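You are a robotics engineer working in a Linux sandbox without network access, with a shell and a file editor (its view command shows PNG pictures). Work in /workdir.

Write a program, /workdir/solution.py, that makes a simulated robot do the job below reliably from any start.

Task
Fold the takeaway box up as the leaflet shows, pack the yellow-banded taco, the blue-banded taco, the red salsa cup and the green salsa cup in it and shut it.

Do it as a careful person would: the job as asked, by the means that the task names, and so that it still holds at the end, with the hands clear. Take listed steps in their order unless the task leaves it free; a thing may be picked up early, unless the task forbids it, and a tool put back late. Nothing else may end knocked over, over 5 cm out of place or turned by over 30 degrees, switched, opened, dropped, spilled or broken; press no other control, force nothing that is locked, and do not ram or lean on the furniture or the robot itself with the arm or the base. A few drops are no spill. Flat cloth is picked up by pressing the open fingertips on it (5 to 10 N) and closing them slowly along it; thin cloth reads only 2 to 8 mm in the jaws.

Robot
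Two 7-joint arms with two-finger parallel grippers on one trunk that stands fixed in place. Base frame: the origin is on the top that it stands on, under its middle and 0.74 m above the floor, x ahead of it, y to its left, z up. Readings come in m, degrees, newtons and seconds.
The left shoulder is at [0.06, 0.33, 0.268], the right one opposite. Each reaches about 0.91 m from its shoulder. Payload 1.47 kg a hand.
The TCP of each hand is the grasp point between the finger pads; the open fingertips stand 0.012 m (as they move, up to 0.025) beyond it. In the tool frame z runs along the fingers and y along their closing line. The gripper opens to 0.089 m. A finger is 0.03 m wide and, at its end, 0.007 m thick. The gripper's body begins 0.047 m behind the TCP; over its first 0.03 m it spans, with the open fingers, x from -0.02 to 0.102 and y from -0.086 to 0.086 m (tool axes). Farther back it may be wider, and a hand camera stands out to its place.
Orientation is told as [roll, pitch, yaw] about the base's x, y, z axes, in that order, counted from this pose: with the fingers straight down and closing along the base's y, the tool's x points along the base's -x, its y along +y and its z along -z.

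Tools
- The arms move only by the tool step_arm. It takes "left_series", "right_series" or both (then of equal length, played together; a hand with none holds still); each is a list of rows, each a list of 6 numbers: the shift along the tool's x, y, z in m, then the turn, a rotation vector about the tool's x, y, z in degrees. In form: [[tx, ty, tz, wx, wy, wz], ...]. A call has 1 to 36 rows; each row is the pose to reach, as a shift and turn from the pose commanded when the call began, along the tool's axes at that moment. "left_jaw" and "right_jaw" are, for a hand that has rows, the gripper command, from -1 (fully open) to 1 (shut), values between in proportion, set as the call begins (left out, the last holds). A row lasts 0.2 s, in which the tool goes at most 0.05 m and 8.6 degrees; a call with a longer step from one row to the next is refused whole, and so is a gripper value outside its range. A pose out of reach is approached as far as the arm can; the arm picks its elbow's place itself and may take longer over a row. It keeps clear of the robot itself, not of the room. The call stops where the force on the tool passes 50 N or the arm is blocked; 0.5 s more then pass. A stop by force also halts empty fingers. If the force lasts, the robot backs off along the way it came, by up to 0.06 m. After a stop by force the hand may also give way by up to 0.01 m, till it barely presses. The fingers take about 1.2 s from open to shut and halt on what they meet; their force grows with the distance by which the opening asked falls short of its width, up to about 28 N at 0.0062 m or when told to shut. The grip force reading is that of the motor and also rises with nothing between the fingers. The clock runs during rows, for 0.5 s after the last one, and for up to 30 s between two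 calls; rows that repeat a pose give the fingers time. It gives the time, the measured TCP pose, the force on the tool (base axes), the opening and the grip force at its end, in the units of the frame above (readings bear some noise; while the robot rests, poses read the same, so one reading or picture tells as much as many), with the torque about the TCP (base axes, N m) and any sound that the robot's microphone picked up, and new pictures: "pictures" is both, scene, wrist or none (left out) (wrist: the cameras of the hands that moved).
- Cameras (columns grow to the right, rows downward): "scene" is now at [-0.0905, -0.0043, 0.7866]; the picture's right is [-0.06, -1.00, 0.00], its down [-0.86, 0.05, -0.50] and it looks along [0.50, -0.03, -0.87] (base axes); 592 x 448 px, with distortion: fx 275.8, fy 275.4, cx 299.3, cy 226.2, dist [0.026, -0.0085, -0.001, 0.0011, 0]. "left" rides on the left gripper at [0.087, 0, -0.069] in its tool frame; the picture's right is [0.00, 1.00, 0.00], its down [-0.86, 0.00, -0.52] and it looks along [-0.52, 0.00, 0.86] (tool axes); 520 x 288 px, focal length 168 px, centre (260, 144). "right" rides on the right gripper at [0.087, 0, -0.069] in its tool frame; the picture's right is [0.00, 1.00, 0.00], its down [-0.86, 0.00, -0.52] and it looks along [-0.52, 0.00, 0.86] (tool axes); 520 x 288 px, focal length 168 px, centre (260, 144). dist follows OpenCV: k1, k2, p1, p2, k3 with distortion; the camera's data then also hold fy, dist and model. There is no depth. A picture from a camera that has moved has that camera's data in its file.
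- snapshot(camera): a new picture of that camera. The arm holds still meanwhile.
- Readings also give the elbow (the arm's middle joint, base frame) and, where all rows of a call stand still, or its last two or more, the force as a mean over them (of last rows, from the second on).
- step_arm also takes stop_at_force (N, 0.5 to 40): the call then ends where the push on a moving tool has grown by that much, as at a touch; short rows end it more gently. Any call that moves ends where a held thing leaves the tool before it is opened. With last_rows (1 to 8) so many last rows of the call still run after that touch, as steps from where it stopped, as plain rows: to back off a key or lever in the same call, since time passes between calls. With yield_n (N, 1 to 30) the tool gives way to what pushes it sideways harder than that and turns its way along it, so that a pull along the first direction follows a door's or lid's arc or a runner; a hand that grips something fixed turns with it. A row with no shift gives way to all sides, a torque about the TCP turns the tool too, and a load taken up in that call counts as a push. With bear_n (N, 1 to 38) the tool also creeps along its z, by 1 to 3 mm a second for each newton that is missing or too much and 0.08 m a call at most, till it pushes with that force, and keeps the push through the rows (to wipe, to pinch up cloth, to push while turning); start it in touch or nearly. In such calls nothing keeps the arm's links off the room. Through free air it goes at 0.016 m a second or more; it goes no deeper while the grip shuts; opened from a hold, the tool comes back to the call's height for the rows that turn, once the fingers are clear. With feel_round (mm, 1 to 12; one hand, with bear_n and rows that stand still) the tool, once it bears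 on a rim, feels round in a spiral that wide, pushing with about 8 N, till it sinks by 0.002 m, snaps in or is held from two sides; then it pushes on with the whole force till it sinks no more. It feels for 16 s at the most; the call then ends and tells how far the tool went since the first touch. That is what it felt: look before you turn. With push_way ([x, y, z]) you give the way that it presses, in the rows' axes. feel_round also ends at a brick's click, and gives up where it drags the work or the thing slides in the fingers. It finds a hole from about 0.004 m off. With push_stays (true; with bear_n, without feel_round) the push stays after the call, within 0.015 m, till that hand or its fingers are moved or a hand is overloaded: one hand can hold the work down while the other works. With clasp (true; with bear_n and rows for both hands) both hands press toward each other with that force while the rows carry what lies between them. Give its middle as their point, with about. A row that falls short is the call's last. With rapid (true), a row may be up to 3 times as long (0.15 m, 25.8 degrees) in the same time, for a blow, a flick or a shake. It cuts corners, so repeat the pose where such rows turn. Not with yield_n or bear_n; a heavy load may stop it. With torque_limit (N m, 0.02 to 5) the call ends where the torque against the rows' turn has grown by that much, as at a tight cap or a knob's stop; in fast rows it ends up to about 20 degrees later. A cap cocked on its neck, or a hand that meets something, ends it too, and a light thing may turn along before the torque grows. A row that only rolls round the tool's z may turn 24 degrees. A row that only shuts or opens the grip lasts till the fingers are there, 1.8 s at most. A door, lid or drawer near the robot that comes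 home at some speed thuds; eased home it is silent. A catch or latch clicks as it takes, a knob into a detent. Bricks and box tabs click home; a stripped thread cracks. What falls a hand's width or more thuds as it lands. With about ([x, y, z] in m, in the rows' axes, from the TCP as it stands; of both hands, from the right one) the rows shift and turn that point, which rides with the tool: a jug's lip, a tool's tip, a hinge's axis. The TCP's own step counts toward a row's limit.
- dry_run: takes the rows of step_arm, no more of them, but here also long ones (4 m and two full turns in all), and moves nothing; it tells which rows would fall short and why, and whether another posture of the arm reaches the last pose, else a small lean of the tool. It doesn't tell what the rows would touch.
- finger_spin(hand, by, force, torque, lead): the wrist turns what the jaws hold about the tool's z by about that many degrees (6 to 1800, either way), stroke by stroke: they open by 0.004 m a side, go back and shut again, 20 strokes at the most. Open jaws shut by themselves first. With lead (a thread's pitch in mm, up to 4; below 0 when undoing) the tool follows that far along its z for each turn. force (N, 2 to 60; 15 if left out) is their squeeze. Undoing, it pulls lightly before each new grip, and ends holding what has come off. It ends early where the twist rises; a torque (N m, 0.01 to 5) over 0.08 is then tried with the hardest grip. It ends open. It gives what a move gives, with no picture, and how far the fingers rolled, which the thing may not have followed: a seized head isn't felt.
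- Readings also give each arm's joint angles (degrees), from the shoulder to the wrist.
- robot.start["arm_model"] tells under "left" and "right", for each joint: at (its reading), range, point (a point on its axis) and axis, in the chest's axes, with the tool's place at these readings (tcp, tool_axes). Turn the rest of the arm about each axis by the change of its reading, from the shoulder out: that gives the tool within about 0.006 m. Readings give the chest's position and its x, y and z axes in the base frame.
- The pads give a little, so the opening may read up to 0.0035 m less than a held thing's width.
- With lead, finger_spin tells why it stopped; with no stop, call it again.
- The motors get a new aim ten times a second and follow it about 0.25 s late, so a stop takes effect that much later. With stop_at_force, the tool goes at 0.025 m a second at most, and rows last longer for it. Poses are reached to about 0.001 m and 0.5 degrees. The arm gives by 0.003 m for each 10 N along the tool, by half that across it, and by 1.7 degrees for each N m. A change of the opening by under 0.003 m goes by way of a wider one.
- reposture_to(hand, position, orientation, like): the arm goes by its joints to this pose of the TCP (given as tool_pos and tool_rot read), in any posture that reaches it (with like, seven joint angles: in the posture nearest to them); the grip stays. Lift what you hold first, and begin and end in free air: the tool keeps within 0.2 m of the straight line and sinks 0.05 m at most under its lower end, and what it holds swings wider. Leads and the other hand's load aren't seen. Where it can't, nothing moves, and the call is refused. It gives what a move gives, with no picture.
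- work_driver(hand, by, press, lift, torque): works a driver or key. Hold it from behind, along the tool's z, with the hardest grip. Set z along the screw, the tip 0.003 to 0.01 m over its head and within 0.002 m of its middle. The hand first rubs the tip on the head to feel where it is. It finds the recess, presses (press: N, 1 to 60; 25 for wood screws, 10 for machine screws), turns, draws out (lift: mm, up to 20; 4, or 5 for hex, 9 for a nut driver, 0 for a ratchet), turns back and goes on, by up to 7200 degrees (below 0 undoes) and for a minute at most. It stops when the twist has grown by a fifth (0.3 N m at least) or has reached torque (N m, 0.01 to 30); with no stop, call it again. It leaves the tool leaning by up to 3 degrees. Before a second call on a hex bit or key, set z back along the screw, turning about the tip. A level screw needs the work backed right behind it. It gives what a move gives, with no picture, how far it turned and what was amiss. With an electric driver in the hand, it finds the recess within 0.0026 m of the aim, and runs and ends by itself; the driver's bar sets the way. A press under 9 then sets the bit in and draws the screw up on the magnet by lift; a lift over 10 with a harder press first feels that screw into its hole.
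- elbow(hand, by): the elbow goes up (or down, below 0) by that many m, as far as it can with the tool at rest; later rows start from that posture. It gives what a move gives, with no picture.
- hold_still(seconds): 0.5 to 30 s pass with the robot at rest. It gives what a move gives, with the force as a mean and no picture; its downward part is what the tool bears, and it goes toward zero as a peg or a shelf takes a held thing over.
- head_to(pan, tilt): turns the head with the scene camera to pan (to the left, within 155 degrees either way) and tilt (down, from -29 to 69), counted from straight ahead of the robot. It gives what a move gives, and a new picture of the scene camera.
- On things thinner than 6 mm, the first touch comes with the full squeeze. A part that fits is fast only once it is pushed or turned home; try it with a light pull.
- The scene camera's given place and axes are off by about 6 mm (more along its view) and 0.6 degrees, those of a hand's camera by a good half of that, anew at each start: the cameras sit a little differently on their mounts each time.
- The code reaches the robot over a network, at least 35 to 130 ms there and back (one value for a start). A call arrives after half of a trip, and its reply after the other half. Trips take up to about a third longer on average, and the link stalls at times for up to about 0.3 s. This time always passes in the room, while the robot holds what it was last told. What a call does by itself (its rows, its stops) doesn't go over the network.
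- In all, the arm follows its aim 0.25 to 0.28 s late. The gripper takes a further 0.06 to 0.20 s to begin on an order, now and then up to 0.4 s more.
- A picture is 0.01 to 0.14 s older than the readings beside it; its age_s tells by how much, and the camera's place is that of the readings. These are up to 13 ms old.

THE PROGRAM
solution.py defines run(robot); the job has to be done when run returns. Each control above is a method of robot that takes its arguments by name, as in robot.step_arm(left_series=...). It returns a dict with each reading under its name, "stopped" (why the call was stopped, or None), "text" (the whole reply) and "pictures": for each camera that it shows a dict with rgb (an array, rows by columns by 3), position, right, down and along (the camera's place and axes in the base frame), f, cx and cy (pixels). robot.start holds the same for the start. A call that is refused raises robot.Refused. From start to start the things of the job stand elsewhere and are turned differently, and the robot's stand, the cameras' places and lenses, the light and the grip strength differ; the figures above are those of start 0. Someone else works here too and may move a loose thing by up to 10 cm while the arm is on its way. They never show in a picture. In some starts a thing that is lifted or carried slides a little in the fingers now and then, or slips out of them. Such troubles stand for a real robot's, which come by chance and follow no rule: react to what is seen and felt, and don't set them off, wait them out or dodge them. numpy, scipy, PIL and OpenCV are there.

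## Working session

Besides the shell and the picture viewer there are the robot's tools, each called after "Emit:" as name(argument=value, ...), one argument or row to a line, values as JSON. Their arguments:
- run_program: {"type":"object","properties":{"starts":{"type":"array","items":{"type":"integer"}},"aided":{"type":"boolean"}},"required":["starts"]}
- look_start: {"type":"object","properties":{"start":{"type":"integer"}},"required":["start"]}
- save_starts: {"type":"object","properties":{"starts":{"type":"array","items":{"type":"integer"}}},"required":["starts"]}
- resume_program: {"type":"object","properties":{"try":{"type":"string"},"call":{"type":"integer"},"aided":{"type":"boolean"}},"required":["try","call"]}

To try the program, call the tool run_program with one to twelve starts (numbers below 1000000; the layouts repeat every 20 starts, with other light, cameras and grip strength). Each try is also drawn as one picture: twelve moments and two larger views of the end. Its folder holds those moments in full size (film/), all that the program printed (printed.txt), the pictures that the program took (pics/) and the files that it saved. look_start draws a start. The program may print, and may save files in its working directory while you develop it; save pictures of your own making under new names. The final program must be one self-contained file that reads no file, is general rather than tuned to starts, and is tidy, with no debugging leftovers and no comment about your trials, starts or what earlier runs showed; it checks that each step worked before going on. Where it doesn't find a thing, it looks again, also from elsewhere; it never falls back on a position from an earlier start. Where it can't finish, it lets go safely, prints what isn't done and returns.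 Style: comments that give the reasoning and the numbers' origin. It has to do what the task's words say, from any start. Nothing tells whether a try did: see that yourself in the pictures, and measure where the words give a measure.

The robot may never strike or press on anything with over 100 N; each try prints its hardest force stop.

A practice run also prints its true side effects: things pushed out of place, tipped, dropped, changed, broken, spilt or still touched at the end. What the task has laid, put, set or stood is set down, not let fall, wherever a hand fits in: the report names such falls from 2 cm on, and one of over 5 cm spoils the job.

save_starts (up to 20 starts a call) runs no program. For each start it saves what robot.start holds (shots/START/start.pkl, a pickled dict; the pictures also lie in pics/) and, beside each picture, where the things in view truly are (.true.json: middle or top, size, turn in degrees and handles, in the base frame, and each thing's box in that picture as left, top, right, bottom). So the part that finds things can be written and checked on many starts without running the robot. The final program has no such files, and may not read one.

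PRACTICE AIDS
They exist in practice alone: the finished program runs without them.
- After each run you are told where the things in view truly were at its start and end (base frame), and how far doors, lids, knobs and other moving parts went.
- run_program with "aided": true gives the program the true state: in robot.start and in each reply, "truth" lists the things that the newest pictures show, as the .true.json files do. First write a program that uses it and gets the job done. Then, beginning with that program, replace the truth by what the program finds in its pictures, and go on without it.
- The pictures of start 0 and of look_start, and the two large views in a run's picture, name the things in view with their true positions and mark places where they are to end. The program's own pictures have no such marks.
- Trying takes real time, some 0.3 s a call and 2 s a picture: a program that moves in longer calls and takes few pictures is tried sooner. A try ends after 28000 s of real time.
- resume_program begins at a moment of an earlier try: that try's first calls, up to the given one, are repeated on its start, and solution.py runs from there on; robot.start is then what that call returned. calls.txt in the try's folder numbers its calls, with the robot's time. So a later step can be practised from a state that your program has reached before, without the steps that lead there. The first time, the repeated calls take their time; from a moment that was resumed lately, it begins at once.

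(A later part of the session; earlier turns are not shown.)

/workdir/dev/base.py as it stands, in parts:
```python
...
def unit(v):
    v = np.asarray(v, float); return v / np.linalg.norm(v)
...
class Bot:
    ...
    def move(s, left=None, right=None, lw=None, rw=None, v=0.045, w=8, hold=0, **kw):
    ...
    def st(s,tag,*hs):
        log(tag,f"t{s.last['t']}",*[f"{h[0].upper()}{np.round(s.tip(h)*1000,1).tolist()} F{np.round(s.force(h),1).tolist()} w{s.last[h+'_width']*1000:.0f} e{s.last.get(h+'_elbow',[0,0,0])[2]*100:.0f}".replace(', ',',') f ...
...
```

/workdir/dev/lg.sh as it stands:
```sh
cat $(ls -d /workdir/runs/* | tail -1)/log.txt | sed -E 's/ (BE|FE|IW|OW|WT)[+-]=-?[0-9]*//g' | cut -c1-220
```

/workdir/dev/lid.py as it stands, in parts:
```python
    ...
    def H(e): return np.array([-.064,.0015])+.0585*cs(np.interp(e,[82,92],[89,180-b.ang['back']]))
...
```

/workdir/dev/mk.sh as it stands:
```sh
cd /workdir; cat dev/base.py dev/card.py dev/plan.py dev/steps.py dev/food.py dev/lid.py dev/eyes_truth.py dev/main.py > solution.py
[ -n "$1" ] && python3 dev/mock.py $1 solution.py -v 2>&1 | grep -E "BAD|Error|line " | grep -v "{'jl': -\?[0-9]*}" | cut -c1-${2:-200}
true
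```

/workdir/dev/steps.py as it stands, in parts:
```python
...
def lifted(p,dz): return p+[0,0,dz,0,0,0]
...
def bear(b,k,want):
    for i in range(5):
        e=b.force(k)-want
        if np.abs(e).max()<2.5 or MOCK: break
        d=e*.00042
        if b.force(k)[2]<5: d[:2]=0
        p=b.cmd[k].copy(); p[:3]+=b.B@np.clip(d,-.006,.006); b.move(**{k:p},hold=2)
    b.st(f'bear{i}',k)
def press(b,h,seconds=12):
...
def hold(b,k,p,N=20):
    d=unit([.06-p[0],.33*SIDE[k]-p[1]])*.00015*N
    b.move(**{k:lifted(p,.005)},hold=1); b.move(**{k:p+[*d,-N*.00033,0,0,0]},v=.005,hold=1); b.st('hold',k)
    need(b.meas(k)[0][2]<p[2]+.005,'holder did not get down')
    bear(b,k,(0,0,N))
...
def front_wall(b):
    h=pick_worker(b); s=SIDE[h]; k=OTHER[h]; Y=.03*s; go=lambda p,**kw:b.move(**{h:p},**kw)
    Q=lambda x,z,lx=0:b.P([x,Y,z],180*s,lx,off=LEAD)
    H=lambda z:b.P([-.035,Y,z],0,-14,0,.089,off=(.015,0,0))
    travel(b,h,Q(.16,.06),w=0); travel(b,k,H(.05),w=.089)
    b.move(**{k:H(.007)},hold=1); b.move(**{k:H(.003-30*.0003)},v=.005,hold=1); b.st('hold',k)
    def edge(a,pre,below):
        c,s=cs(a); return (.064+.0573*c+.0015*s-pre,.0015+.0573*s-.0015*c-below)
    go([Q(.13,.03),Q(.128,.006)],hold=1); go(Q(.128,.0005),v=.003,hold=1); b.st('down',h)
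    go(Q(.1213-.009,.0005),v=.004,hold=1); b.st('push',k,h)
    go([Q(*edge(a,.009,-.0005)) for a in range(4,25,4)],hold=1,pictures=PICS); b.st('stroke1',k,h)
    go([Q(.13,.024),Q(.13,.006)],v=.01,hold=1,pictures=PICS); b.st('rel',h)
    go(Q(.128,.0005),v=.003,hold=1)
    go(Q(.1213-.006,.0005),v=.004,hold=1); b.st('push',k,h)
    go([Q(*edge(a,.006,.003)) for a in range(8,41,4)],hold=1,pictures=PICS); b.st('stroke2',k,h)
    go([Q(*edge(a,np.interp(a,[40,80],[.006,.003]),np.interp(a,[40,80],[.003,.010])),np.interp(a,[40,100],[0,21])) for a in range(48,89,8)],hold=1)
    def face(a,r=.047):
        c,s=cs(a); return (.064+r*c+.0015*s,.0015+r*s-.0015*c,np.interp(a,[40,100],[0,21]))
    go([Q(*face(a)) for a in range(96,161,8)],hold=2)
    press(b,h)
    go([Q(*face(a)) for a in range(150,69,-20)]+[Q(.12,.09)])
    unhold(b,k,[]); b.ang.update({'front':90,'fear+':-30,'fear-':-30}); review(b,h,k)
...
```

```bash
cd /workdir && sh dev/mk.sh && cat dev/mock.py && cat dev/rect.py dev/mont.py && ls runs | tail -3
```

```text
"""kinematic stand-in: python dev/mock.py start [program]; reports joint ranges and clearances per call"""
import sys,pickle,json,glob,math,copy,os,numpy as np
from scipy.spatial.transform import Rotation as Rot
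from scipy.spatial import cKDTree
os.makedirs('/tmp/mock',exist_ok=True)
start=int(sys.argv[1]); src=open(sys.argv[2] if len(sys.argv)>2 else 'solution.py').read()
S=pickle.load(open(f'shots/{start}/start.pkl','rb')); th={}
for f in glob.glob(f'shots/{start}/pics/*.true.json'):
    for t in json.load(open(f))['things']: th[t['name']]=t
basesrc=open('dev/base.py').read()
basesrc+=open('dev/card.py').read()
os.chdir('/tmp/mock'); B={}; exec(basesrc,B); G={'MOCK':True}; exec(src,G)
Kin,rpy2R,R2rpy,reach=B['Kin'],B['rpy2R'],B['R2rpy'],B['reach']
def boxpts(x,y,z,d=.008):
    g=np.stack(np.meshgrid(*[np.linspace(a,b,max(2,int(abs(b-a)/d)+1)) for a,b in (x,y,z)],indexing='ij'),-1)
    m=np.ones(g.shape[:3],bool); m[1:-1,1:-1,1:-1]=False; return g[m]
def cloud(w):
    r=reach(w); P=[]; t=.0245
    for s in (1,-1):
        P.append(boxpts((-.015,.015),(s*w/2,s*(w/2+.006)),(r-.012,r)))
        P.append(boxpts((-.015,.015),(s*w/2,s*(w/2+.014)),(r-.045,r-.012)))
        P.append(boxpts((-.012,.012),(s*w/2,s*(w/2+.042)),(-.075,-.045)))
    P.append(boxpts((-.025,.025),(-.053,.053),(t-.1,t-.062)))
    P.append(boxpts((-.036,.036),(-.05,.05),(t-.18,t-.1)))
    P.append(boxpts((-.056,-.03),(-.02,.02),(t-.145,t-.107)))
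    P.append(boxpts((.073,.112),(-.012,.012),(t-.127,t-.094)))
    P.append(boxpts((.038,.075),(-.005,.005),(t-.15,t-.12)))
    P.append(boxpts((-.036,.036),(-.036,.036),(t-.32,t-.18),.014))
    return np.vstack(P)
def seg(P,a,b):
    t=np.clip((P-a)@(b-a)/((b-a)@(b-a)),0,1); return np.linalg.norm(P-a-t[:,None]*(b-a),axis=1)
import cv2
CP={}
for n,v in B['BLANK'].items():
    o=np.array(v[3]); g=np.stack(np.meshgrid(*[np.arange(o[:,i].min(),o[:,i].max(),6) for i in (0,1)]),-1).reshape(-1,2)
    e=np.vstack([np.linspace(a,c,int(np.linalg.norm(a-c)/4)+2) for a,c in zip(o,np.roll(o,1,0))])
    g=np.vstack([g[[cv2.pointPolygonTest(o.astype(np.float32),(float(x),float(y)),False)>0 for x,y in g]],e]); CP[n]=np.c_[g,0*g[:,0]]/1000
def cardpts(b):
    T=B['card_frames'](b.ang); names=[]; P=[]
    for n,p in CP.items(): P.append((p@T[n][0].T+T[n][1])@b.B.T+b.O); names+=[n]*len(p)
    return np.vstack(P),names
class R:
    class Refused(Exception): pass
    def __init__(s):
        s.start=dict(S,truth=list(th.values())); s.k={h:Kin(S,h) for h in ('left','right')}
        s.q={h:np.radians(S[h+'_joint angles']) for h in s.k}; s.w={h:S[h+'_width'] for h in s.k}
        s.c={h:(np.array(S[h+'_tool_pos']),rpy2R(S[h+'_tool_rot'])) for h in s.k}; s.t=0; s.n=0; s.sum={}
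    def clear(s):
        C={h:s.c[h][0]+cloud(s.w[h])@s.c[h][1].T for h in s.k}; K={h:s.k[h].fk(s.q[h]) for h in s.k}; pts={h:K[h][2] for h in s.k}
        hh=cKDTree(C['left']).query(C['right'])[0].min(); o={'hh':hh}
        fa={h:np.vstack([np.linspace(pts[h][5]+.34*K[h][3][4]*(sg:=np.sign(K[h][3][4]@(pts[h][3]-pts[h][5]))),pts[h][5],24),np.linspace(pts[h][5],pts[h][6]-.097*s.c[h][1][:,2],4),pts[h][5]+np.outer([-.03,.03],K[h][3][5]),pts[h][5]+.06*sg*K[h][3][4]+np.outer([-.02,.02],K[h][3][5])]) for h in s.k}
        o['arms']=min(cKDTree(fa['left']).query(fa['right'])[0].min()-.09,*[cKDTree(fa[a]).query(C[b])[0].min()-.045 for a,b in (('left','right'),('right','left'))])
        A=np.vstack(list(C.values()))
        o['post']=min(seg(A,np.zeros(3),np.array([-.02,0,.8])).min()-.04,np.linalg.norm(np.maximum(np.abs(A-[.035,0,.05])-[.035,.023,.05],0),axis=1).min())
        o['base']=min(seg(A,np.array([.06,y,0]),np.array([.06,y,.3])).min()-.07 for y in (.33,-.33))
        m=A[:,0]<.405; o['table']=A[m,2].min() if m.any() else 1
        o['jl']=min(np.degrees(np.minimum(s.q[h]-s.k[h].lo,s.k[h].hi-s.q[h])).min() for h in s.k)/1000
        b=getattr(s,'bot',None)
        if b is not None and b.ang:
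            P,names=cardpts(b); T=cKDTree(P)
            for n,f in b.food.items():
                if np.linalg.norm(f[:2]-b.O[:2])<.09: continue
                d=.032*np.r_[B['cs'](f[2]),0]*('taco' in n)+1e-6; c=np.r_[f[:2],.014]
                o['food:'+n[:3]]=seg(A,c-d,c+d).min()-.022; o['cardfood:'+n[:3]]=seg(P,c-d,c+d).min()-.022
            for h in s.k:
                d,i=T.query(fa[h]); j=d.argmin(); o['arm:'+h[0]+names[i[j]]]=d[j]-.045
                cl=cloud(s.w[h]); m=cl[:,2]<-.02; d,i=T.query(C[h][m]); j=d.argmin(); o['body:'+h[0]+names[i[j]]]=d[j]
        return o
    def rep(s,tag,worst,hs):
        s.n+=1; lim={'hh':.015,'arms':.015,'post':.015,'base':.02,'table':-.009,'jl':.008,'err':None}
        bad={k:round(v*1000) for k,v in worst.items() if (v>.002 if k=='err' else v<lim.get(k,.008))}
        if not tag.startswith('T'): bad={k:v for k,v in bad.items() if not k.startswith('body:') and not ('food' in k and tag.startswith('fetch'))}
        for k,v in bad.items(): s.sum[(tag,k)]=min(s.sum.get((tag,k),99),v) if k!='err' else v
        if '-v' in sys.argv: print(s.n,f't={s.t:.0f}',tag,'BAD' if bad else '',bad or '',*[(h[0],np.round(s.c[h][0],3).tolist(),np.degrees(s.q[h]).round().astype(int).tolist()) for h in hs])
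        r={'stopped':None,'text':'','t':s.t,'pictures':{},'truth':[]}
        for h in s.k:
            r.update({h+'_tool_pos':s.c[h][0].tolist(),h+'_tool_rot':R2rpy(s.c[h][1]).tolist(),h+'_force':[0,0,0],h+'_mean force':[0,0,0],h+'_ft_torque':[0,0,0],h+'_width':s.w[h],h+'_grasp_force':0,h+'_joint angles':np.degrees(s.q[h]).tolist()})
        return r
    def step_arm(s,**a):
        hs=[h for h in s.k if h+'_series' in a]; c0=dict(s.c); worst={}; n=len(a[hs[0]+'_series']); assert n<=36
        for h in hs:
            if h+'_jaw' in a: s.w[h]=(1-a[h+'_jaw'])/2*.089
        for i in range(n):
            e=0
            for h in hs:
                r=np.array(a[h+'_series'][i]); p,Rm=c0[h]; new=(p+Rm@r[:3],Rm@Rot.from_rotvec(r[3:],degrees=True).as_matrix())
                assert np.linalg.norm(new[0]-s.c[h][0])<=.0501
                s.c[h]=new; s.q[h]=s.k[h].track(s.q[h],s.c[h]); e=max(e,np.linalg.norm(s.k[h].fk(s.q[h])[0]-new[0]))
            if i%2==0 or i==n-1:
                for k,v in s.clear().items(): worst[k]=min(worst.get(k,9),v)
            worst['err']=max(worst.get('err',0),e)
        s.t+=.2*n+.6
        f=sys._getframe(2)
        pre=''
        while f.f_code.co_name in('<lambda>','go','hold_down','travel','to_watch','review','hold','unhold','bear','press','look','move'): pre=pre or ('T' if f.f_code.co_name=='travel' else ''); f=f.f_back
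        return s.rep(pre+f.f_code.co_name+(':'+str(f.f_lineno) if '-v' in sys.argv or '-l' in sys.argv else ''),worst,hs)
    def reposture_to(s,hand,position,orientation,like=None):
        s.c[hand]=(np.array(position),rpy2R(orientation)); s.q[hand]=s.k[hand].track(np.radians(like),s.c[hand],pull=np.radians(like)); s.t+=3
        return s.rep('repo',s.clear(),[hand])
    def hold_still(s,seconds): s.t+=seconds; return s.rep('still',{},[])
    def snapshot(s,camera): return {'pictures':{},'truth':[]}
r=R(); G['run'](r)
if r.n: print(start,'calls',r.n,'time',round(r.t),*[f'{t}/{k}={v}' for (t,k),v in r.sum.items()])
import numpy as np, cv2, json, math
def load(f):
    c=json.load(open(f.replace('.png','.json'))); c={k:(np.array(v) if isinstance(v,list) else v) for k,v in c.items()}
    c['rgb']=cv2.imread(f)[:,:,::-1].copy(); return c
def proj(c,P):
    d=P-c['position']; x=d@c['right']; y=d@c['down']; z=d@c['along']; x=x/z; y=y/z
    if 'dist' in c:
        k1,k2,p1,p2,k3=c['dist']; r=x*x+y*y; s=1+k1*r+k2*r*r+k3*r**3
        x,y=x*s+2*p1*x*y+p2*(r+2*x*x), y*s+p1*(r+2*y*y)+2*p2*x*y
    return np.stack([c['cx']+c['f']*x,c['cy']+c.get('fy',c['f'])*y],-1)
def rect(c,O,a,xr,yr,res,z=.003):
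    X,Y=np.meshgrid(np.arange(xr[0],xr[1],res),np.arange(yr[0],yr[1],res),indexing='ij')
    ca,sa=math.cos(a),math.sin(a)
    P=np.stack([O[0]+ca*X-sa*Y,O[1]+sa*X+ca*Y,0*X+z],-1); uv=proj(c,P).astype(np.float32)
    return cv2.remap(c['rgb'],uv[...,0],uv[...,1],cv2.INTER_CUBIC)
import sys
from PIL import Image, ImageDraw
def mont(files, out, cols=2, scale=1.0):
    ims=[Image.open(f).convert('RGB') for f in files]
    ims=[im.resize((int(im.width*scale),int(im.height*scale)),Image.LANCZOS) for im in ims]
    w=max(i.width for i in ims); h=max(i.height for i in ims)
    W=Image.new('RGB',(w*cols,h*((len(ims)+cols-1)//cols)))
    for i,im in enumerate(ims):
        ImageDraw.Draw(im).text((3,3),files[i].split('/')[-1],fill=(255,255,0)); W.paste(im,((i%cols)*w,(i//cols)*h))
    W.save(out)
if __name__=='__main__': mont(sys.argv[4:],sys.argv[1],int(sys.argv[2]),float(sys.argv[3]))
054_start9
055_start9
056_start9
```

Emit:
run_program(
  starts=[9],
  aided=true,
)

```text
start 9: the program ran to its end; ended at 209 s after 80 calls; force stops 3, the hardest at 61 N; side effects: none; picture: runs/057_start9/film.png
truly, at the start (base frame, m): takeaway box middle [0.252, 0.03, 0.002], turned 53.0 degrees; yellow-banded taco middle [0.269, -0.341, 0.014], turned 116.0 degrees; takeaway box inside top [0.248, 0.032, 0.003], turned 53.0 degrees; blue-banded taco middle [0.076, -0.187, 0.014], turned 151.0 degrees; red salsa cup middle [0.239, 0.415, 0.015], turned 137.0 degrees; green salsa cup middle [0.327, 0.348, 0.015], turned 154.0 degrees; takeaway box front wall middle [0.326, -0.026, 0.002], turned to 0.0 degrees (shut 90.0, open 0.0); takeaway box right front ear middle [0.399, 0.074, 0.002], turned to -0.0 degrees (shut 90.0, open 0.0); takeaway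 box right inner wall middle [0.367, 0.183, 0.002], turned to 0.0 degrees (shut 90.0, open 0.0); takeaway box left front ear middle [0.251, -0.124, 0.002], turned to -0.0 degrees (shut 90.0, open 0.0); takeaway box right wall top middle [0.348, 0.158, 0.002], turned to 0.0 degrees (shut 90.0, open 0.0); takeaway box right outer wall middle [0.328, 0.132, 0.002], turned to 0.0 degrees (shut 90.0, open 0.0); takeaway box right back ear middle [0.252, 0.184, 0.002], turned to 0.0 degrees (shut 90.0, open 0.0); takeaway box right lid wing middle [0.168, 0.228, 0.002], turned to 0.0 degrees (shut 90.0, open 0.0); takeaway box left outer wall middle [0.175, -0.072, 0.002], turned to 0.0 degrees (shut 90.0, open 0.0); takeaway box left wall top middle [0.156, -0.098, 0.002], turned to 0.0 degrees (shut 90.0, open 0.0)
truly, at the end (base frame, m): takeaway box middle [0.229, 0.047, 0.002], turned 52.0 degrees; yellow-banded taco middle [0.269, -0.341, 0.014], turned 116.0 degrees; takeaway box inside top [0.226, 0.05, 0.003], turned 52.0 degrees; blue-banded taco middle [0.076, -0.187, 0.014], turned 151.0 degrees; red salsa cup middle [0.239, 0.415, 0.015], turned 137.0 degrees; green salsa cup middle [0.327, 0.348, 0.015], turned 154.0 degrees; takeaway box right inner wall middle [0.348, 0.198, 0.002], turned to -0.0 degrees (shut 90.0, open 0.0); takeaway box right wall top middle [0.328, 0.173, 0.002], turned to -0.0 degrees (shut 90.0, open 0.0); takeaway box right outer wall middle [0.308, 0.147, 0.002], turned to 0.0 degrees (shut 90.0, open 0.0); takeaway box right front ear middle [0.378, 0.087, 0.002], turned to 0.0 degrees (shut 90.0, open 0.0); takeaway box front wall middle [0.302, -0.01, 0.002], turned to -0.0 degrees (shut 90.0, open 0.0); takeaway box right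 back ear middle [0.234, 0.201, 0.002], turned to 0.0 degrees (shut 90.0, open 0.0); takeaway box left front ear middle [0.224, -0.106, 0.002], turned to 0.0 degrees (shut 90.0, open 0.0); takeaway box right lid wing middle [0.151, 0.248, 0.002], turned to 0.0 degrees (shut 90.0, open 0.0); takeaway box left outer wall middle [0.15, -0.052, 0.002], turned to 0.0 degrees (shut 90.0, open 0.0); takeaway box back wall middle [0.156, 0.105, 0.002], turned to 0.0 degrees (shut 90.0, open 0.0)
truly, parts that move: takeaway box front wall turns from 90 (shut) to 0 (open) degrees: 0 at the start, 0 to 0.1 on the way, -0 at the end; takeaway box right front ear turns from 90 (shut) to 0 (open) degrees: -0 at the start, -0 to -0 on the way, 0 at the end; takeaway box right inner wall turns from 90 (shut) to 0 (open) degrees: 0 at the start, 0 to 0 on the way, -0 at the end; takeaway box left front ear turns from 90 (shut) to 0 (open) degrees: -0 at the start, -0 to -0 on the way, 0 at the end; takeaway box right wall top turns from 90 (shut) to 0 (open) degrees: 0 at the start, 0 to 0 on the way, -0 at the end; takeaway box right outer wall turns from 90 (shut) to 0 (open) degrees: 0 at the start, 0 to 0 on the way, 0 at the end; takeaway box right back ear turns from 90 (shut) to 0 (open) degrees: 0 at the start, 0 to 0 on the way, 0 at the end; takeaway box right lid wing turns from 90 (shut) to 0 (open) degrees: 0 at the start, 0 to 0 on the way, 0 at the end
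gave up front wall
```

```bash
cd /workdir && sh dev/lg.sh | head -60; grep -n "" runs/057_start9/calls.txt | head -30
```

```text
look t15.9  box=[(0.252,0.03,0.002,53.0,0)]
frame [0.252, 0.03, 0.0] -36.9282
look t19.7  box=[(0.252,0.03,0.002,53.0,0)]
frame [0.252, 0.03, 0.0] -36.9282
look t26.4  box=[(0.252,0.03,0.002,53.0,0)]
frame [0.252, 0.03, 0.0] -36.9282
==== front wall 0
   !! ['stopped in row 4 (left hand): the force on the tool passed its limit at 51 N (the readings are from after the stop); the commanded pose is now the measured one']
hold t38.8 L[-18.7,-30.6,6.6] F[-1.1,-0.6,2.6] w90 e56 
down t41.1 R[142.5,-30.0,0.3] F[0.3,-0.2,0.4] w0 e55 
push t42.7 L[-19.8,-30.3,8.3] F[-0.3,0.0,0.0] w89 e56 R[128.6,-29.6,0.7] F[-0.0,0.4,-0.4] w0 e55 
stroke1 t44.7 L[-19.8,-30.3,8.3] F[0.5,-0.4,0.0] w89 e56 R[122.8,-29.8,24.3] F[1.0,-0.2,0.1] w0 e56  box=[(0.245,0.035,0.002,53.0,0)]
rel t46.5 R[144.8,-30.3,5.9] F[-0.1,-0.3,-0.6] w0 e55  box=[(0.245,0.035,0.002,53.0,0)]
push t49.3 L[-19.8,-30.3,8.3] F[0.7,-0.1,0.1] w89 e56 R[130.5,-29.3,0.1] F[-0.3,0.2,-0.2] w0 e55 
stroke2 t51.9 L[-19.9,-30.3,8.3] F[0.5,-0.1,0.4] w89 e56 R[117.9,-30.4,34.3] F[0.2,0.4,-1.2] w0 e56  box=[(0.245,0.035,0.002,53.0,0)]
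press t57.4 R[34.4,-28.8,13.7] F[0.2,0.1,0.2] w0 e55  box=[(0.245,0.035,0.002,53.0,0)]
look t86.5  box=[(0.245,0.035,0.002,53.0,0)]
frame [0.245, 0.035, 0.0] -37.5686
==== front wall 1
   !! ['stopped in row 4 (left hand): the force on the tool passed its limit at 56 N (the readings are from after the stop); the commanded pose is now the measured one']
hold t99.0 L[-19.3,-31.3,6.4] F[-1.2,0.7,5.9] w90 e56 
down t101.4 R[142.5,-29.9,0.9] F[0.5,-0.3,-0.4] w0 e55 
push t103.0 L[-20.7,-31.0,7.2] F[0.1,-0.7,0.0] w89 e56 R[127.3,-30.7,0.6] F[-0.6,-0.8,-0.1] w0 e55 
stroke1 t105.0 L[-20.7,-31.0,7.2] F[-0.6,-0.2,-0.5] w89 e56 R[122.9,-30.2,23.4] F[0.8,-0.1,0.6] w0 e56  box=[(0.237,0.041,0.002,52.0,0)]
rel t106.8 R[144.1,-30.0,5.8] F[0.8,0.4,0.1] w0 e55  box=[(0.237,0.041,0.002,52.0,0)]
push t109.6 L[-20.7,-31.0,7.2] F[0.8,-1.0,-0.5] w89 e56 R[130.0,-29.7,0.4] F[0.2,0.8,0.7] w0 e55 
stroke2 t112.2 L[-20.8,-31.0,7.2] F[-0.6,-1.1,0.5] w89 e56 R[117.3,-30.7,33.7] F[0.2,-0.6,-0.7] w0 e56  box=[(0.237,0.041,0.002,52.0,0)]
press t117.8 R[34.3,-30.3,13.9] F[0.0,-0.3,0.1] w0 e55  box=[(0.237,0.041,0.002,52.0,0)]
look t147.0  box=[(0.237,0.041,0.002,52.0,0)]
frame [0.237, 0.041, 0.0] -37.9772
==== front wall 2
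   !! ['stopped in row 4 (left hand): the force on the tool passed its limit at 61 N (the readings are from after the stop); the commanded pose is now the measured one']
hold t161.2 L[-19.4,-30.5,6.3] F[0.8,-0.7,2.1] w89 e56 
down t163.5 R[142.6,-29.8,0.0] F[0.0,0.1,0.1] w0 e55 
push t165.1 L[-19.8,-30.1,7.9] F[0.7,-0.4,0.0] w89 e56 R[127.0,-30.3,0.2] F[0.5,0.8,-0.1] w0 e55 
stroke1 t167.1 L[-19.8,-30.1,7.9] F[-0.0,0.4,0.5] w89 e56 R[122.0,-29.9,24.0] F[0.5,0.3,0.3] w0 e56  box=[(0.229,0.047,0.002,52.0,0)]
rel t168.9 R[143.7,-30.5,6.0] F[0.2,-0.1,0.8] w0 e55  box=[(0.229,0.047,0.002,52.0,0)]
push t171.7 L[-19.8,-30.1,7.9] F[-0.3,-0.4,-0.6] w89 e56 R[129.8,-30.7,0.7] F[1.0,-0.1,0.0] w0 e55 
stroke2 t174.3 L[-19.8,-30.1,7.9] F[1.1,-0.7,-0.3] w89 e56 R[117.6,-30.2,34.4] F[-0.3,-0.7,0.2] w0 e56  box=[(0.229,0.047,0.002,52.0,0)]
press t179.9 R[33.7,-30.1,14.0] F[-0.2,0.0,-0.0] w0 e55  box=[(0.229,0.047,0.002,52.0,0)]
look t209.2  box=[(0.229,0.047,0.002,52.0,0)]
frame [0.229, 0.047, 0.0] -38.5684
GIVE UP front wall
1:1 0.8 s step_arm
2:2 7.4 s step_arm
3:3 14.0 s step_arm
4:4 15.1 s head_to
5:5 15.9 s step_arm
6:6 18.9 s step_arm
7:7 19.7 s step_arm
8:8 21.9 s step_arm
9:9 24.1 s step_arm
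10:10 25.7 s step_arm
11:11 26.4 s step_arm
12:12 27.7 s step_arm
13:13 35.5 s step_arm
14:14 36.7 s step_arm
15:15 38.8 s step_arm
16:16 40.0 s step_arm
17:17 41.1 s step_arm
18:18 42.7 s step_arm
19:19 44.7 s step_arm
20:20 46.5 s step_arm
21:21 47.7 s step_arm
22:22 49.3 s step_arm
23:23 51.9 s step_arm
24:24 53.9 s step_arm
25:25 56.7 s step_arm
26:26 57.4 s step_arm
27:27 70.0 s hold_still
28:28 72.0 s step_arm
29:29 73.0 s step_arm
30:30 74.0 s step_arm
```

View /workdir/runs/057_start9/film.png

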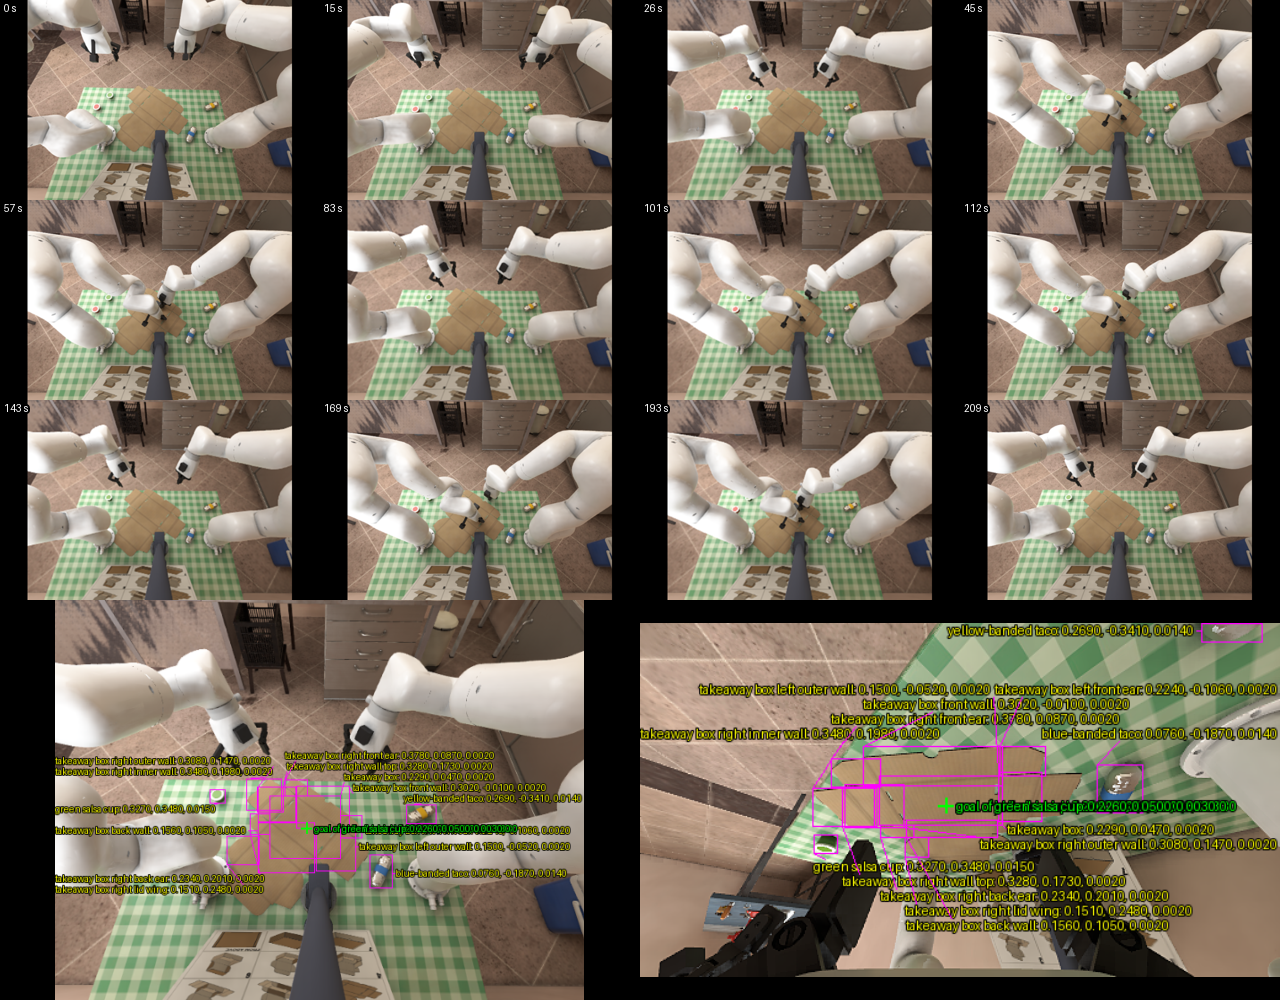

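```bash
cd /workdir && ls dev/old; grep -n "def front_wall" -A 28 dev/old/steps.py | cut -c1-200; grep -l "stroke1" runs/*/log.txt | tail -4; grep -h -B4 -A8 "stroke1" $(grep -l "stroke1" runs/0[0-4]*/log.txt | tail -1) | cut -c1-200
```

```text
base.py
card.py
e1.py
lid.py
mock.py
mont.py
plan.py
rect.py
steps.py
steps_old.py
13:def front_wall(b,h):
14-    s=SIDE[h]; k=OTHER[h]; Y=.03*s; go=lambda p,**kw:b.move(**{h:p},**kw)
15-    b.move(**{k:b.P([-.02,Y,.06],0,-14,w=.089),h:b.P([.145,Y,.05],180*s)},**W(k,.089),**W(h,0))
16-    hold_down(b,k,-.035,Y,0,.089,N=30,lx=-14)
17-    Q=lambda x,z,lx=0:b.P([x,Y,z],180*s,lx,off=LEAD)
18-    def edge(a,pre,below):
19-        c,s=cs(a); return (.064+.0573*c+.0015*s-pre,.0015+.0573*s-.0015*c-below)
20-    go(Q(.128,.006),hold=1); go(Q(.128,.0005),v=.003,hold=1); b.st('down',h)
21-    go(Q(.1213-.009,.0005),v=.004,hold=1); b.st('push',k,h)
22-    go([Q(*edge(a,.009,-.0005)) for a in range(4,25,4)],hold=1,pictures='wrist'); b.st('stroke1',k,h)
23-    go([Q(.13,.024),Q(.13,.006)],v=.01,hold=1,pictures='wrist'); b.st('rel',h)
24-    go(Q(.128,.0005),v=.003,hold=1)
25-    go(Q(.1213-.006,.0005),v=.004,hold=1); b.st('push',k,h)
26-    go([Q(*edge(a,.006,.003)) for a in range(8,41,4)],hold=1,pictures='wrist'); b.st('stroke2',k,h)
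27-    go([Q(*edge(a,np.interp(a,[40,80],[.006,.003]),np.interp(a,[40,80],[.003,.010])),np.interp(a,[40,100],[0,21])) for a in range(48,89,8)],hold=1,pictures='wrist'); b.st('stroke2',k,h)
28-    def face(a,r=.047):
29-        c,s=cs(a); return (.064+r*c+.0015*s,.0015+r*s-.0015*c,np.interp(a,[40,100],[0,21]))
30-    go([Q(*face(a)) for a in range(96,161,8)],hold=2,pictures='wrist'); b.st('over',k,h)
31-    press(b,h)
32-    go([Q(*face(a)) for a in range(150,69,-20)]+[Q(.11,.08)],hold=2,pictures='wrist'); b.st('rel',k,h)
33-def park(h): return np.array([.33,.25*SIDE[h],.18,90*SIDE[h],0,0])
34-def carry(b,h,xc,yc):
35-    s=SIDE[h]; k=OTHER[h]; go=lambda p,**kw:b.move(**{h:p},**kw)
36-    b.move(**{k:[b.P([-.03,.03*s,.1],0,-14,w=.089),park(k)]})
37-    G=lambda z:b.P([.065,.035*s,z],90*s)
38-    go(G(.08),**W(h,.04)); go(G(.03),hold=1); go(G(.03),**W(h,0),hold=5); b.st('pinch',h)
39-    O0=b.O.copy(); a0=b.a; path=[]
40-    for f in np.linspace(0,1,11)[1:]:
41-        b.O=O0+(np.array([xc,yc,0])-O0)*f; b.a=a0*(1-f); path.append(G(.03))
runs/022_start9/log.txt
runs/024_start9/log.txt
runs/025_start9/log.txt
runs/057_start9/log.txt
neutral t60.3 L[-18.8,-10.4,5.8] F[-0.2,1.2,20.5] w90 
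hover t62.0 R[-197.3,-115.4,9.3] F[-0.1,-0.1,0.8] w89 
down t63.2 R[-200.1,-115.5,4.4] F[-0.6,-0.3,1.3] w89 
push t64.8 L[-18.3,-10.3,5.8] F[1.2,1.3,19.4] w90 R[-189.1,-116.3,3.7] F[-10.9,-0.6,5.8] w89 
stroke1 t67.4 L[-17.8,-10.1,5.9] F[1.1,0.3,19.5] w90 R[-156.8,-116.0,102.1] F[0.1,0.9,-0.8] w89 FW=76 FE-=-17 LW-=1 box=[(0.374,0.0,0.002,90.0,0)]
rel t69.2 R[-200.5,-116.8,7.9] F[0.6,-0.3,0.0] w89 FW=76 FE-=-17 LW-=1 box=[(0.374,0.0,0.002,90.0,0)]
stroke2 t71.8 L[-17.9,-10.1,5.9] F[1.4,0.6,19.3] w90 R[-149.7,-117.2,92.7] F[-0.7,-0.3,0.2] w89 FW=76 FE-=-17 LW-=1 box=[(0.374,0.0,0.002,90.0,0)]
stroke2 t73.9 L[-17.9,-10.1,5.9] F[1.2,0.8,18.9] w90 R[-44.6,-116.8,151.6] F[-0.3,1.1,0.2] w89 FW=76 FE-=-17 FE+=-17 box=[(0.374,0.0,0.002,90.0,0)]
rel t75.7 R[-169.5,-116.5,72.7] F[0.2,0.8,0.0] w89 FW=76 FE-=-17 LW-=1 box=[(0.374,0.0,0.002,90.0,0)]
hold t82.1 L[-5.6,172.1,6.1] F[-5.6,2.2,26.1] w90 
over t87.0 L[-5.5,172.1,6.1] F[-6.4,1.7,26.0] w90 R[100.7,-116.4,89.1] F[0.3,0.7,1.0] w89 FW=76 FE-=-17 FE+=-17 box=[(0.372,0.0,0.002,90.0,0)]
rel t89.9 L[-5.4,172.0,6.1] F[-5.4,2.1,26.7] w90 R[-96.3,-167.4,142.1] F[-0.2,-0.8,0.6] w89 LW-=1 FE+=-17 IW+=1 box=[(0.372,0.0,0.002,90.0,0)]
```

```bash
cd /workdir && grep -n "def hold_down" -A 8 dev/old/steps.py | cut -c1-200; head -14 runs/022_start9/log.txt | cut -c1-220; for f in runs/0*/log.txt; do if grep -q "FW=" $f; then grep -m1 -H "hold" $f | cut -c1-120; fi; done | head -12; sed -n 1,12p runs/057_start9/log.txt | cut -c1-50 >/dev/null
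```

```text
2:def hold_down(b,h,x,y,yaw,w,N=25,z=.003,lx=0,ly=0):
3-    H=lambda zz:b.P([x,y,zz],yaw,lx,ly,w,off=(.015*np.sign(-lx*math.cos(math.radians(yaw))),0,0))
4-    b.move(**{h:H(z+.004)},**W(h,w),hold=1)
5-    b.move(**{h:H(z-N*.0003)},v=.005,hold=1); b.st('hold',h)
6-def pick_worker(b):
7-    def room(h):
8-        s=SIDE[h]; w=b.P([.08,.03*s,0],0)[:2]; k=b.P([-.03,.03*s,0],0)[:2]
9-        def d(p,a,c): t=np.clip((p-a)@(c-a)/((c-a)@(c-a)),0,1); return np.linalg.norm(p-a-t*(c-a))
10-        return min(d(k,np.array([.06,.33*s]),w),d(w,np.array([.06,-.33*s]),k))
hold t57.7 L[9.3,-10.2,6.0] F[-5.8,5.6,18.2] w89 
hover t59.5 R[-252.7,-113.1,5.9] F[0.4,0.0,0.5] w0 
down t60.9 R[-252.1,-114.0,0.7] F[-0.9,-1.5,8.6] w0 
push t62.5 L[13.2,-10.5,5.9] F[0.9,1.2,14.3] w90 R[-243.0,-112.4,0.7] F[-12.0,-4.1,11.1] w0 
stroke1 t65.2 L[14.0,-10.5,6.1] F[2.8,1.9,14.5] w90 R[-227.3,-113.9,68.0] F[-8.2,-3.4,0.8] w0 BW=10 FW=76 FE-=-17 LW-=7 L=11 FE+=-17 box=[(0.378,0.0,0.003,91.0,3)]
rel t67.1 R[-255.0,-112.8,5.9] F[0.3,0.0,-0.4] w0 FW=76 FE-=-17 LW-=1 FE+=-17 box=[(0.378,0.0,0.002,91.0,0)]
stroke2 t72.3 L[13.7,-10.6,5.8] F[2.0,2.3,14.8] w90 R[-85.2,-111.6,148.5] F[-0.6,-0.7,0.5] w0 FW=76 FE+=-17 box=[(0.378,0.0,0.002,91.0,0)]
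rel t74.1 R[-216.2,-113.8,80.2] F[0.1,-0.4,0.1] w0 FW=76 FE-=-17 LW-=1 FE+=-17 box=[(0.378,0.0,0.002,91.0,0)]
hold t80.3 L[-5.9,171.7,6.4] F[-4.7,3.8,19.2] w89 
over t85.1 L[-5.8,171.6,6.4] F[-4.8,3.8,19.3] w89 R[40.5,-113.4,82.2] F[0.0,0.1,-0.4] w0 FW=76 FE-=-17 FE+=-17 box=[(0.377,0.0,0.002,91.0,0)]
rel t87.7 L[-5.7,171.6,6.4] F[-5.1,1.7,20.4] w89 R[-146.3,-154.2,150.3] F[0.4,0.1,0.7] w0 FW=76 LW-=1 FE+=-17 box=[(0.377,0.0,0.002,91.0,0)]
ear t95.9 R[-44.8,-82.0,42.9] F[0.3,-0.4,0.4] w0 FE-=-17 FE+=-17 box=[(0.377,0.0,0.002,91.0,0)]
rel t98.3 R[-29.1,-148.1,99.4] F[-0.2,-0.3,0.8] w0 FE-=-17 FE+=-17 box=[(0.377,0.0,0.002,91.0,0)]
ear t103.8 R[56.3,-71.4,36.6] F[0.3,-0.4,0.4] w0 FW=68 FE-=154 FE+=-17 IW+=1 box=[(0.376,0.0,0.002,90.0,0)]
runs/019_start9/log.txt:hold t11.4 L[-20.6,-29.6,6.1] F[-7.6,6.3,34.2] w89 
runs/020_start9/log.txt:hold t54.6 L[8.5,-13.4,4.7] F[-2.5,-1.6,13.2] w90 
runs/021_start9/log.txt:hold t57.8 L[9.5,-10.4,5.8] F[-4.7,4.1,19.2] w89 
runs/022_start9/log.txt:hold t57.7 L[9.3,-10.2,6.0] F[-5.8,5.6,18.2] w89 
runs/023_start9/log.txt:hold t57.8 L[-18.9,-10.5,5.5] F[-7.1,5.7,24.8] w89 
runs/024_start9/log.txt:hold t57.8 L[-18.5,-10.4,5.9] F[-6.5,5.7,25.0] w90 
runs/025_start9/log.txt:hold t59.3 L[-18.9,-10.6,5.8] F[-6.6,4.8,25.1] w90 
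runs/026_start9/log.txt:hold t59.4 L[-19.1,-10.5,5.7] F[-7.4,5.9,27.8] w89 
runs/027_start9/log.txt:hold t59.5 L[-18.1,-10.4,5.9] F[-6.4,5.6,26.0] w90 
runs/028_start9/log.txt:hold t59.4 L[-19.0,-10.4,5.8] F[-8.7,7.4,26.7] w90 
runs/029_start9/log.txt:hold t59.4 L[-18.4,-10.6,5.8] F[-7.6,6.3,28.2] w89 
runs/030_start9/log.txt:hold t117.6 R[-5.1,-167.8,7.1] F[0.0,0.3,-0.1] w57 
```

```bash
cd /workdir && python3 - <<'E'
import re
s=open('dev/steps.py').read()
s=s.replace("""    b.move(**{k:H(.007)},hold=1); b.move(**{k:H(.003-30*.0003)},v=.005,hold=1); b.st('hold',k)
""","""    hold(b,k,H(.003),28)
""")
s=s.replace("""    d=unit([.06-p[0],.33*SIDE[k]-p[1]])*.00015*N
    b.move(**{k:lifted(p,.005)},hold=1); b.move(**{k:p+[*d,-N*.00033,0,0,0]},v=.005,hold=1); b.st('hold',k)""","""    n=min(N,18); d=unit([.06-p[0],.33*SIDE[k]-p[1]])*.00015*n
    b.move(**{k:lifted(p,.005)},hold=1); b.move(**{k:p+[*d,-n*.00033,0,0,0]},v=.003,hold=2); b.st('hold',k)""")
s=s.replace("b.move(**{k:p},hold=2)\n    b.st(f'bear{i}',k)","b.move(**{k:p},v=.003,hold=2)\n    b.st(f'bear{i}',k)")
open('dev/steps.py','w').write(s)
E
sh dev/mk.sh
```

```text
(no output)
```

Emit:
run_program(
  starts=[9],
  aided=true,
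)

```text
start 9: the program ran to its end; ended at 469 s after 205 calls; force stops 1, the hardest at 50 N; side effects: none; picture: runs/058_start9/film.png
truly, at the start (base frame, m): takeaway box middle [0.252, 0.03, 0.002], turned 53.0 degrees; yellow-banded taco middle [0.269, -0.341, 0.014], turned 116.0 degrees; takeaway box inside top [0.248, 0.032, 0.003], turned 53.0 degrees; blue-banded taco middle [0.076, -0.187, 0.014], turned 151.0 degrees; red salsa cup middle [0.239, 0.415, 0.015], turned 137.0 degrees; green salsa cup middle [0.327, 0.348, 0.015], turned 154.0 degrees; takeaway box front wall middle [0.326, -0.026, 0.002], turned to 0.0 degrees (shut 90.0, open 0.0); takeaway box right front ear middle [0.399, 0.074, 0.002], turned to -0.0 degrees (shut 90.0, open 0.0); takeaway box right inner wall middle [0.367, 0.183, 0.002], turned to 0.0 degrees (shut 90.0, open 0.0); takeaway box left front ear middle [0.251, -0.124, 0.002], turned to -0.0 degrees (shut 90.0, open 0.0); takeaway box right wall top middle [0.348, 0.158, 0.002], turned to 0.0 degrees (shut 90.0, open 0.0); takeaway box right outer wall middle [0.328, 0.132, 0.002], turned to 0.0 degrees (shut 90.0, open 0.0); takeaway box right back ear middle [0.252, 0.184, 0.002], turned to 0.0 degrees (shut 90.0, open 0.0); takeaway box right lid wing middle [0.168, 0.228, 0.002], turned to 0.0 degrees (shut 90.0, open 0.0); takeaway box left outer wall middle [0.175, -0.072, 0.002], turned to 0.0 degrees (shut 90.0, open 0.0); takeaway box left wall top middle [0.156, -0.098, 0.002], turned to 0.0 degrees (shut 90.0, open 0.0)
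truly, at the end (base frame, m): takeaway box middle [0.379, 0.0, 0.002], turned 90.0 degrees; yellow-banded taco middle [0.269, -0.341, 0.014], turned 116.0 degrees; takeaway box inside top [0.375, 0.0, 0.003], turned 90.0 degrees; blue-banded taco middle [0.076, -0.187, 0.014], turned 151.0 degrees; green salsa cup middle [0.327, 0.348, 0.015], turned 154.0 degrees; takeaway box right front ear middle [0.421, 0.1, 0.035], turned to 79.2 degrees (shut 90.0, open 0.0); takeaway box left front ear middle [0.465, -0.119, 0.025], turned to -34.3 degrees (shut 90.0, open 0.0); takeaway box right inner wall middle [0.379, 0.178, 0.029], turned to 1.3 degrees (shut 90.0, open 0.0); takeaway box left inner wall middle [0.38, -0.179, 0.029], turned to 1.2 degrees (shut 90.0, open 0.0); takeaway box right wall top middle [0.379, 0.158, 0.004], turned to 49.6 degrees (shut 90.0, open 0.0); takeaway box left wall top middle [0.38, -0.159, 0.004], turned to 50.6 degrees (shut 90.0, open 0.0); takeaway box right outer wall middle [0.379, 0.127, 0.002], turned to 0.0 degrees (shut 90.0, open 0.0); takeaway box left outer wall middle [0.38, -0.128, 0.002], turned to 0.1 degrees (shut 90.0, open 0.0); takeaway box front wall middle [0.449, 0.0, 0.03], turned to 78.0 degrees (shut 90.0, open 0.0); takeaway box right back ear middle [0.289, 0.123, 0.012], turned to 0.2 degrees (shut 90.0, open 0.0); takeaway box left back ear middle [0.29, -0.124, 0.012], turned to 0.2 degrees (shut 90.0, open 0.0)
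truly, parts that move: takeaway box front wall turns from 90 (shut) to 0 (open) degrees: 0 at the start, 0 to 155.9 on the way, 78 at the end; takeaway box right front ear turns from 90 (shut) to 0 (open) degrees: -0 at the start, -62.4 to 151.7 on the way, 79.2 at the end; takeaway box right inner wall turns from 90 (shut) to 0 (open) degrees: 0 at the start, 0 to 10.4 on the way, 1.3 at the end; takeaway box left front ear turns from 90 (shut) to 0 (open) degrees: -0 at the start, -62.4 to -0 on the way, -34.3 at the end; takeaway box right wall top turns from 90 (shut) to 0 (open) degrees: 0 at the start, 0 to 93.4 on the way, 49.6 at the end; takeaway box right outer wall turns from 90 (shut) to 0 (open) degrees: 0 at the start, -0.1 to 0.3 on the way, 0 at the end; takeaway box right back ear turns from 90 (shut) to 0 (open) degrees: 0 at the start, 0 to 0.3 on the way, 0.2 at the end; takeaway box right lid wing turns from 90 (shut) to 0 (open) degrees: 0 at the start, 0 to 0.3 on the way, 0.2 at the end
gave up ears
```

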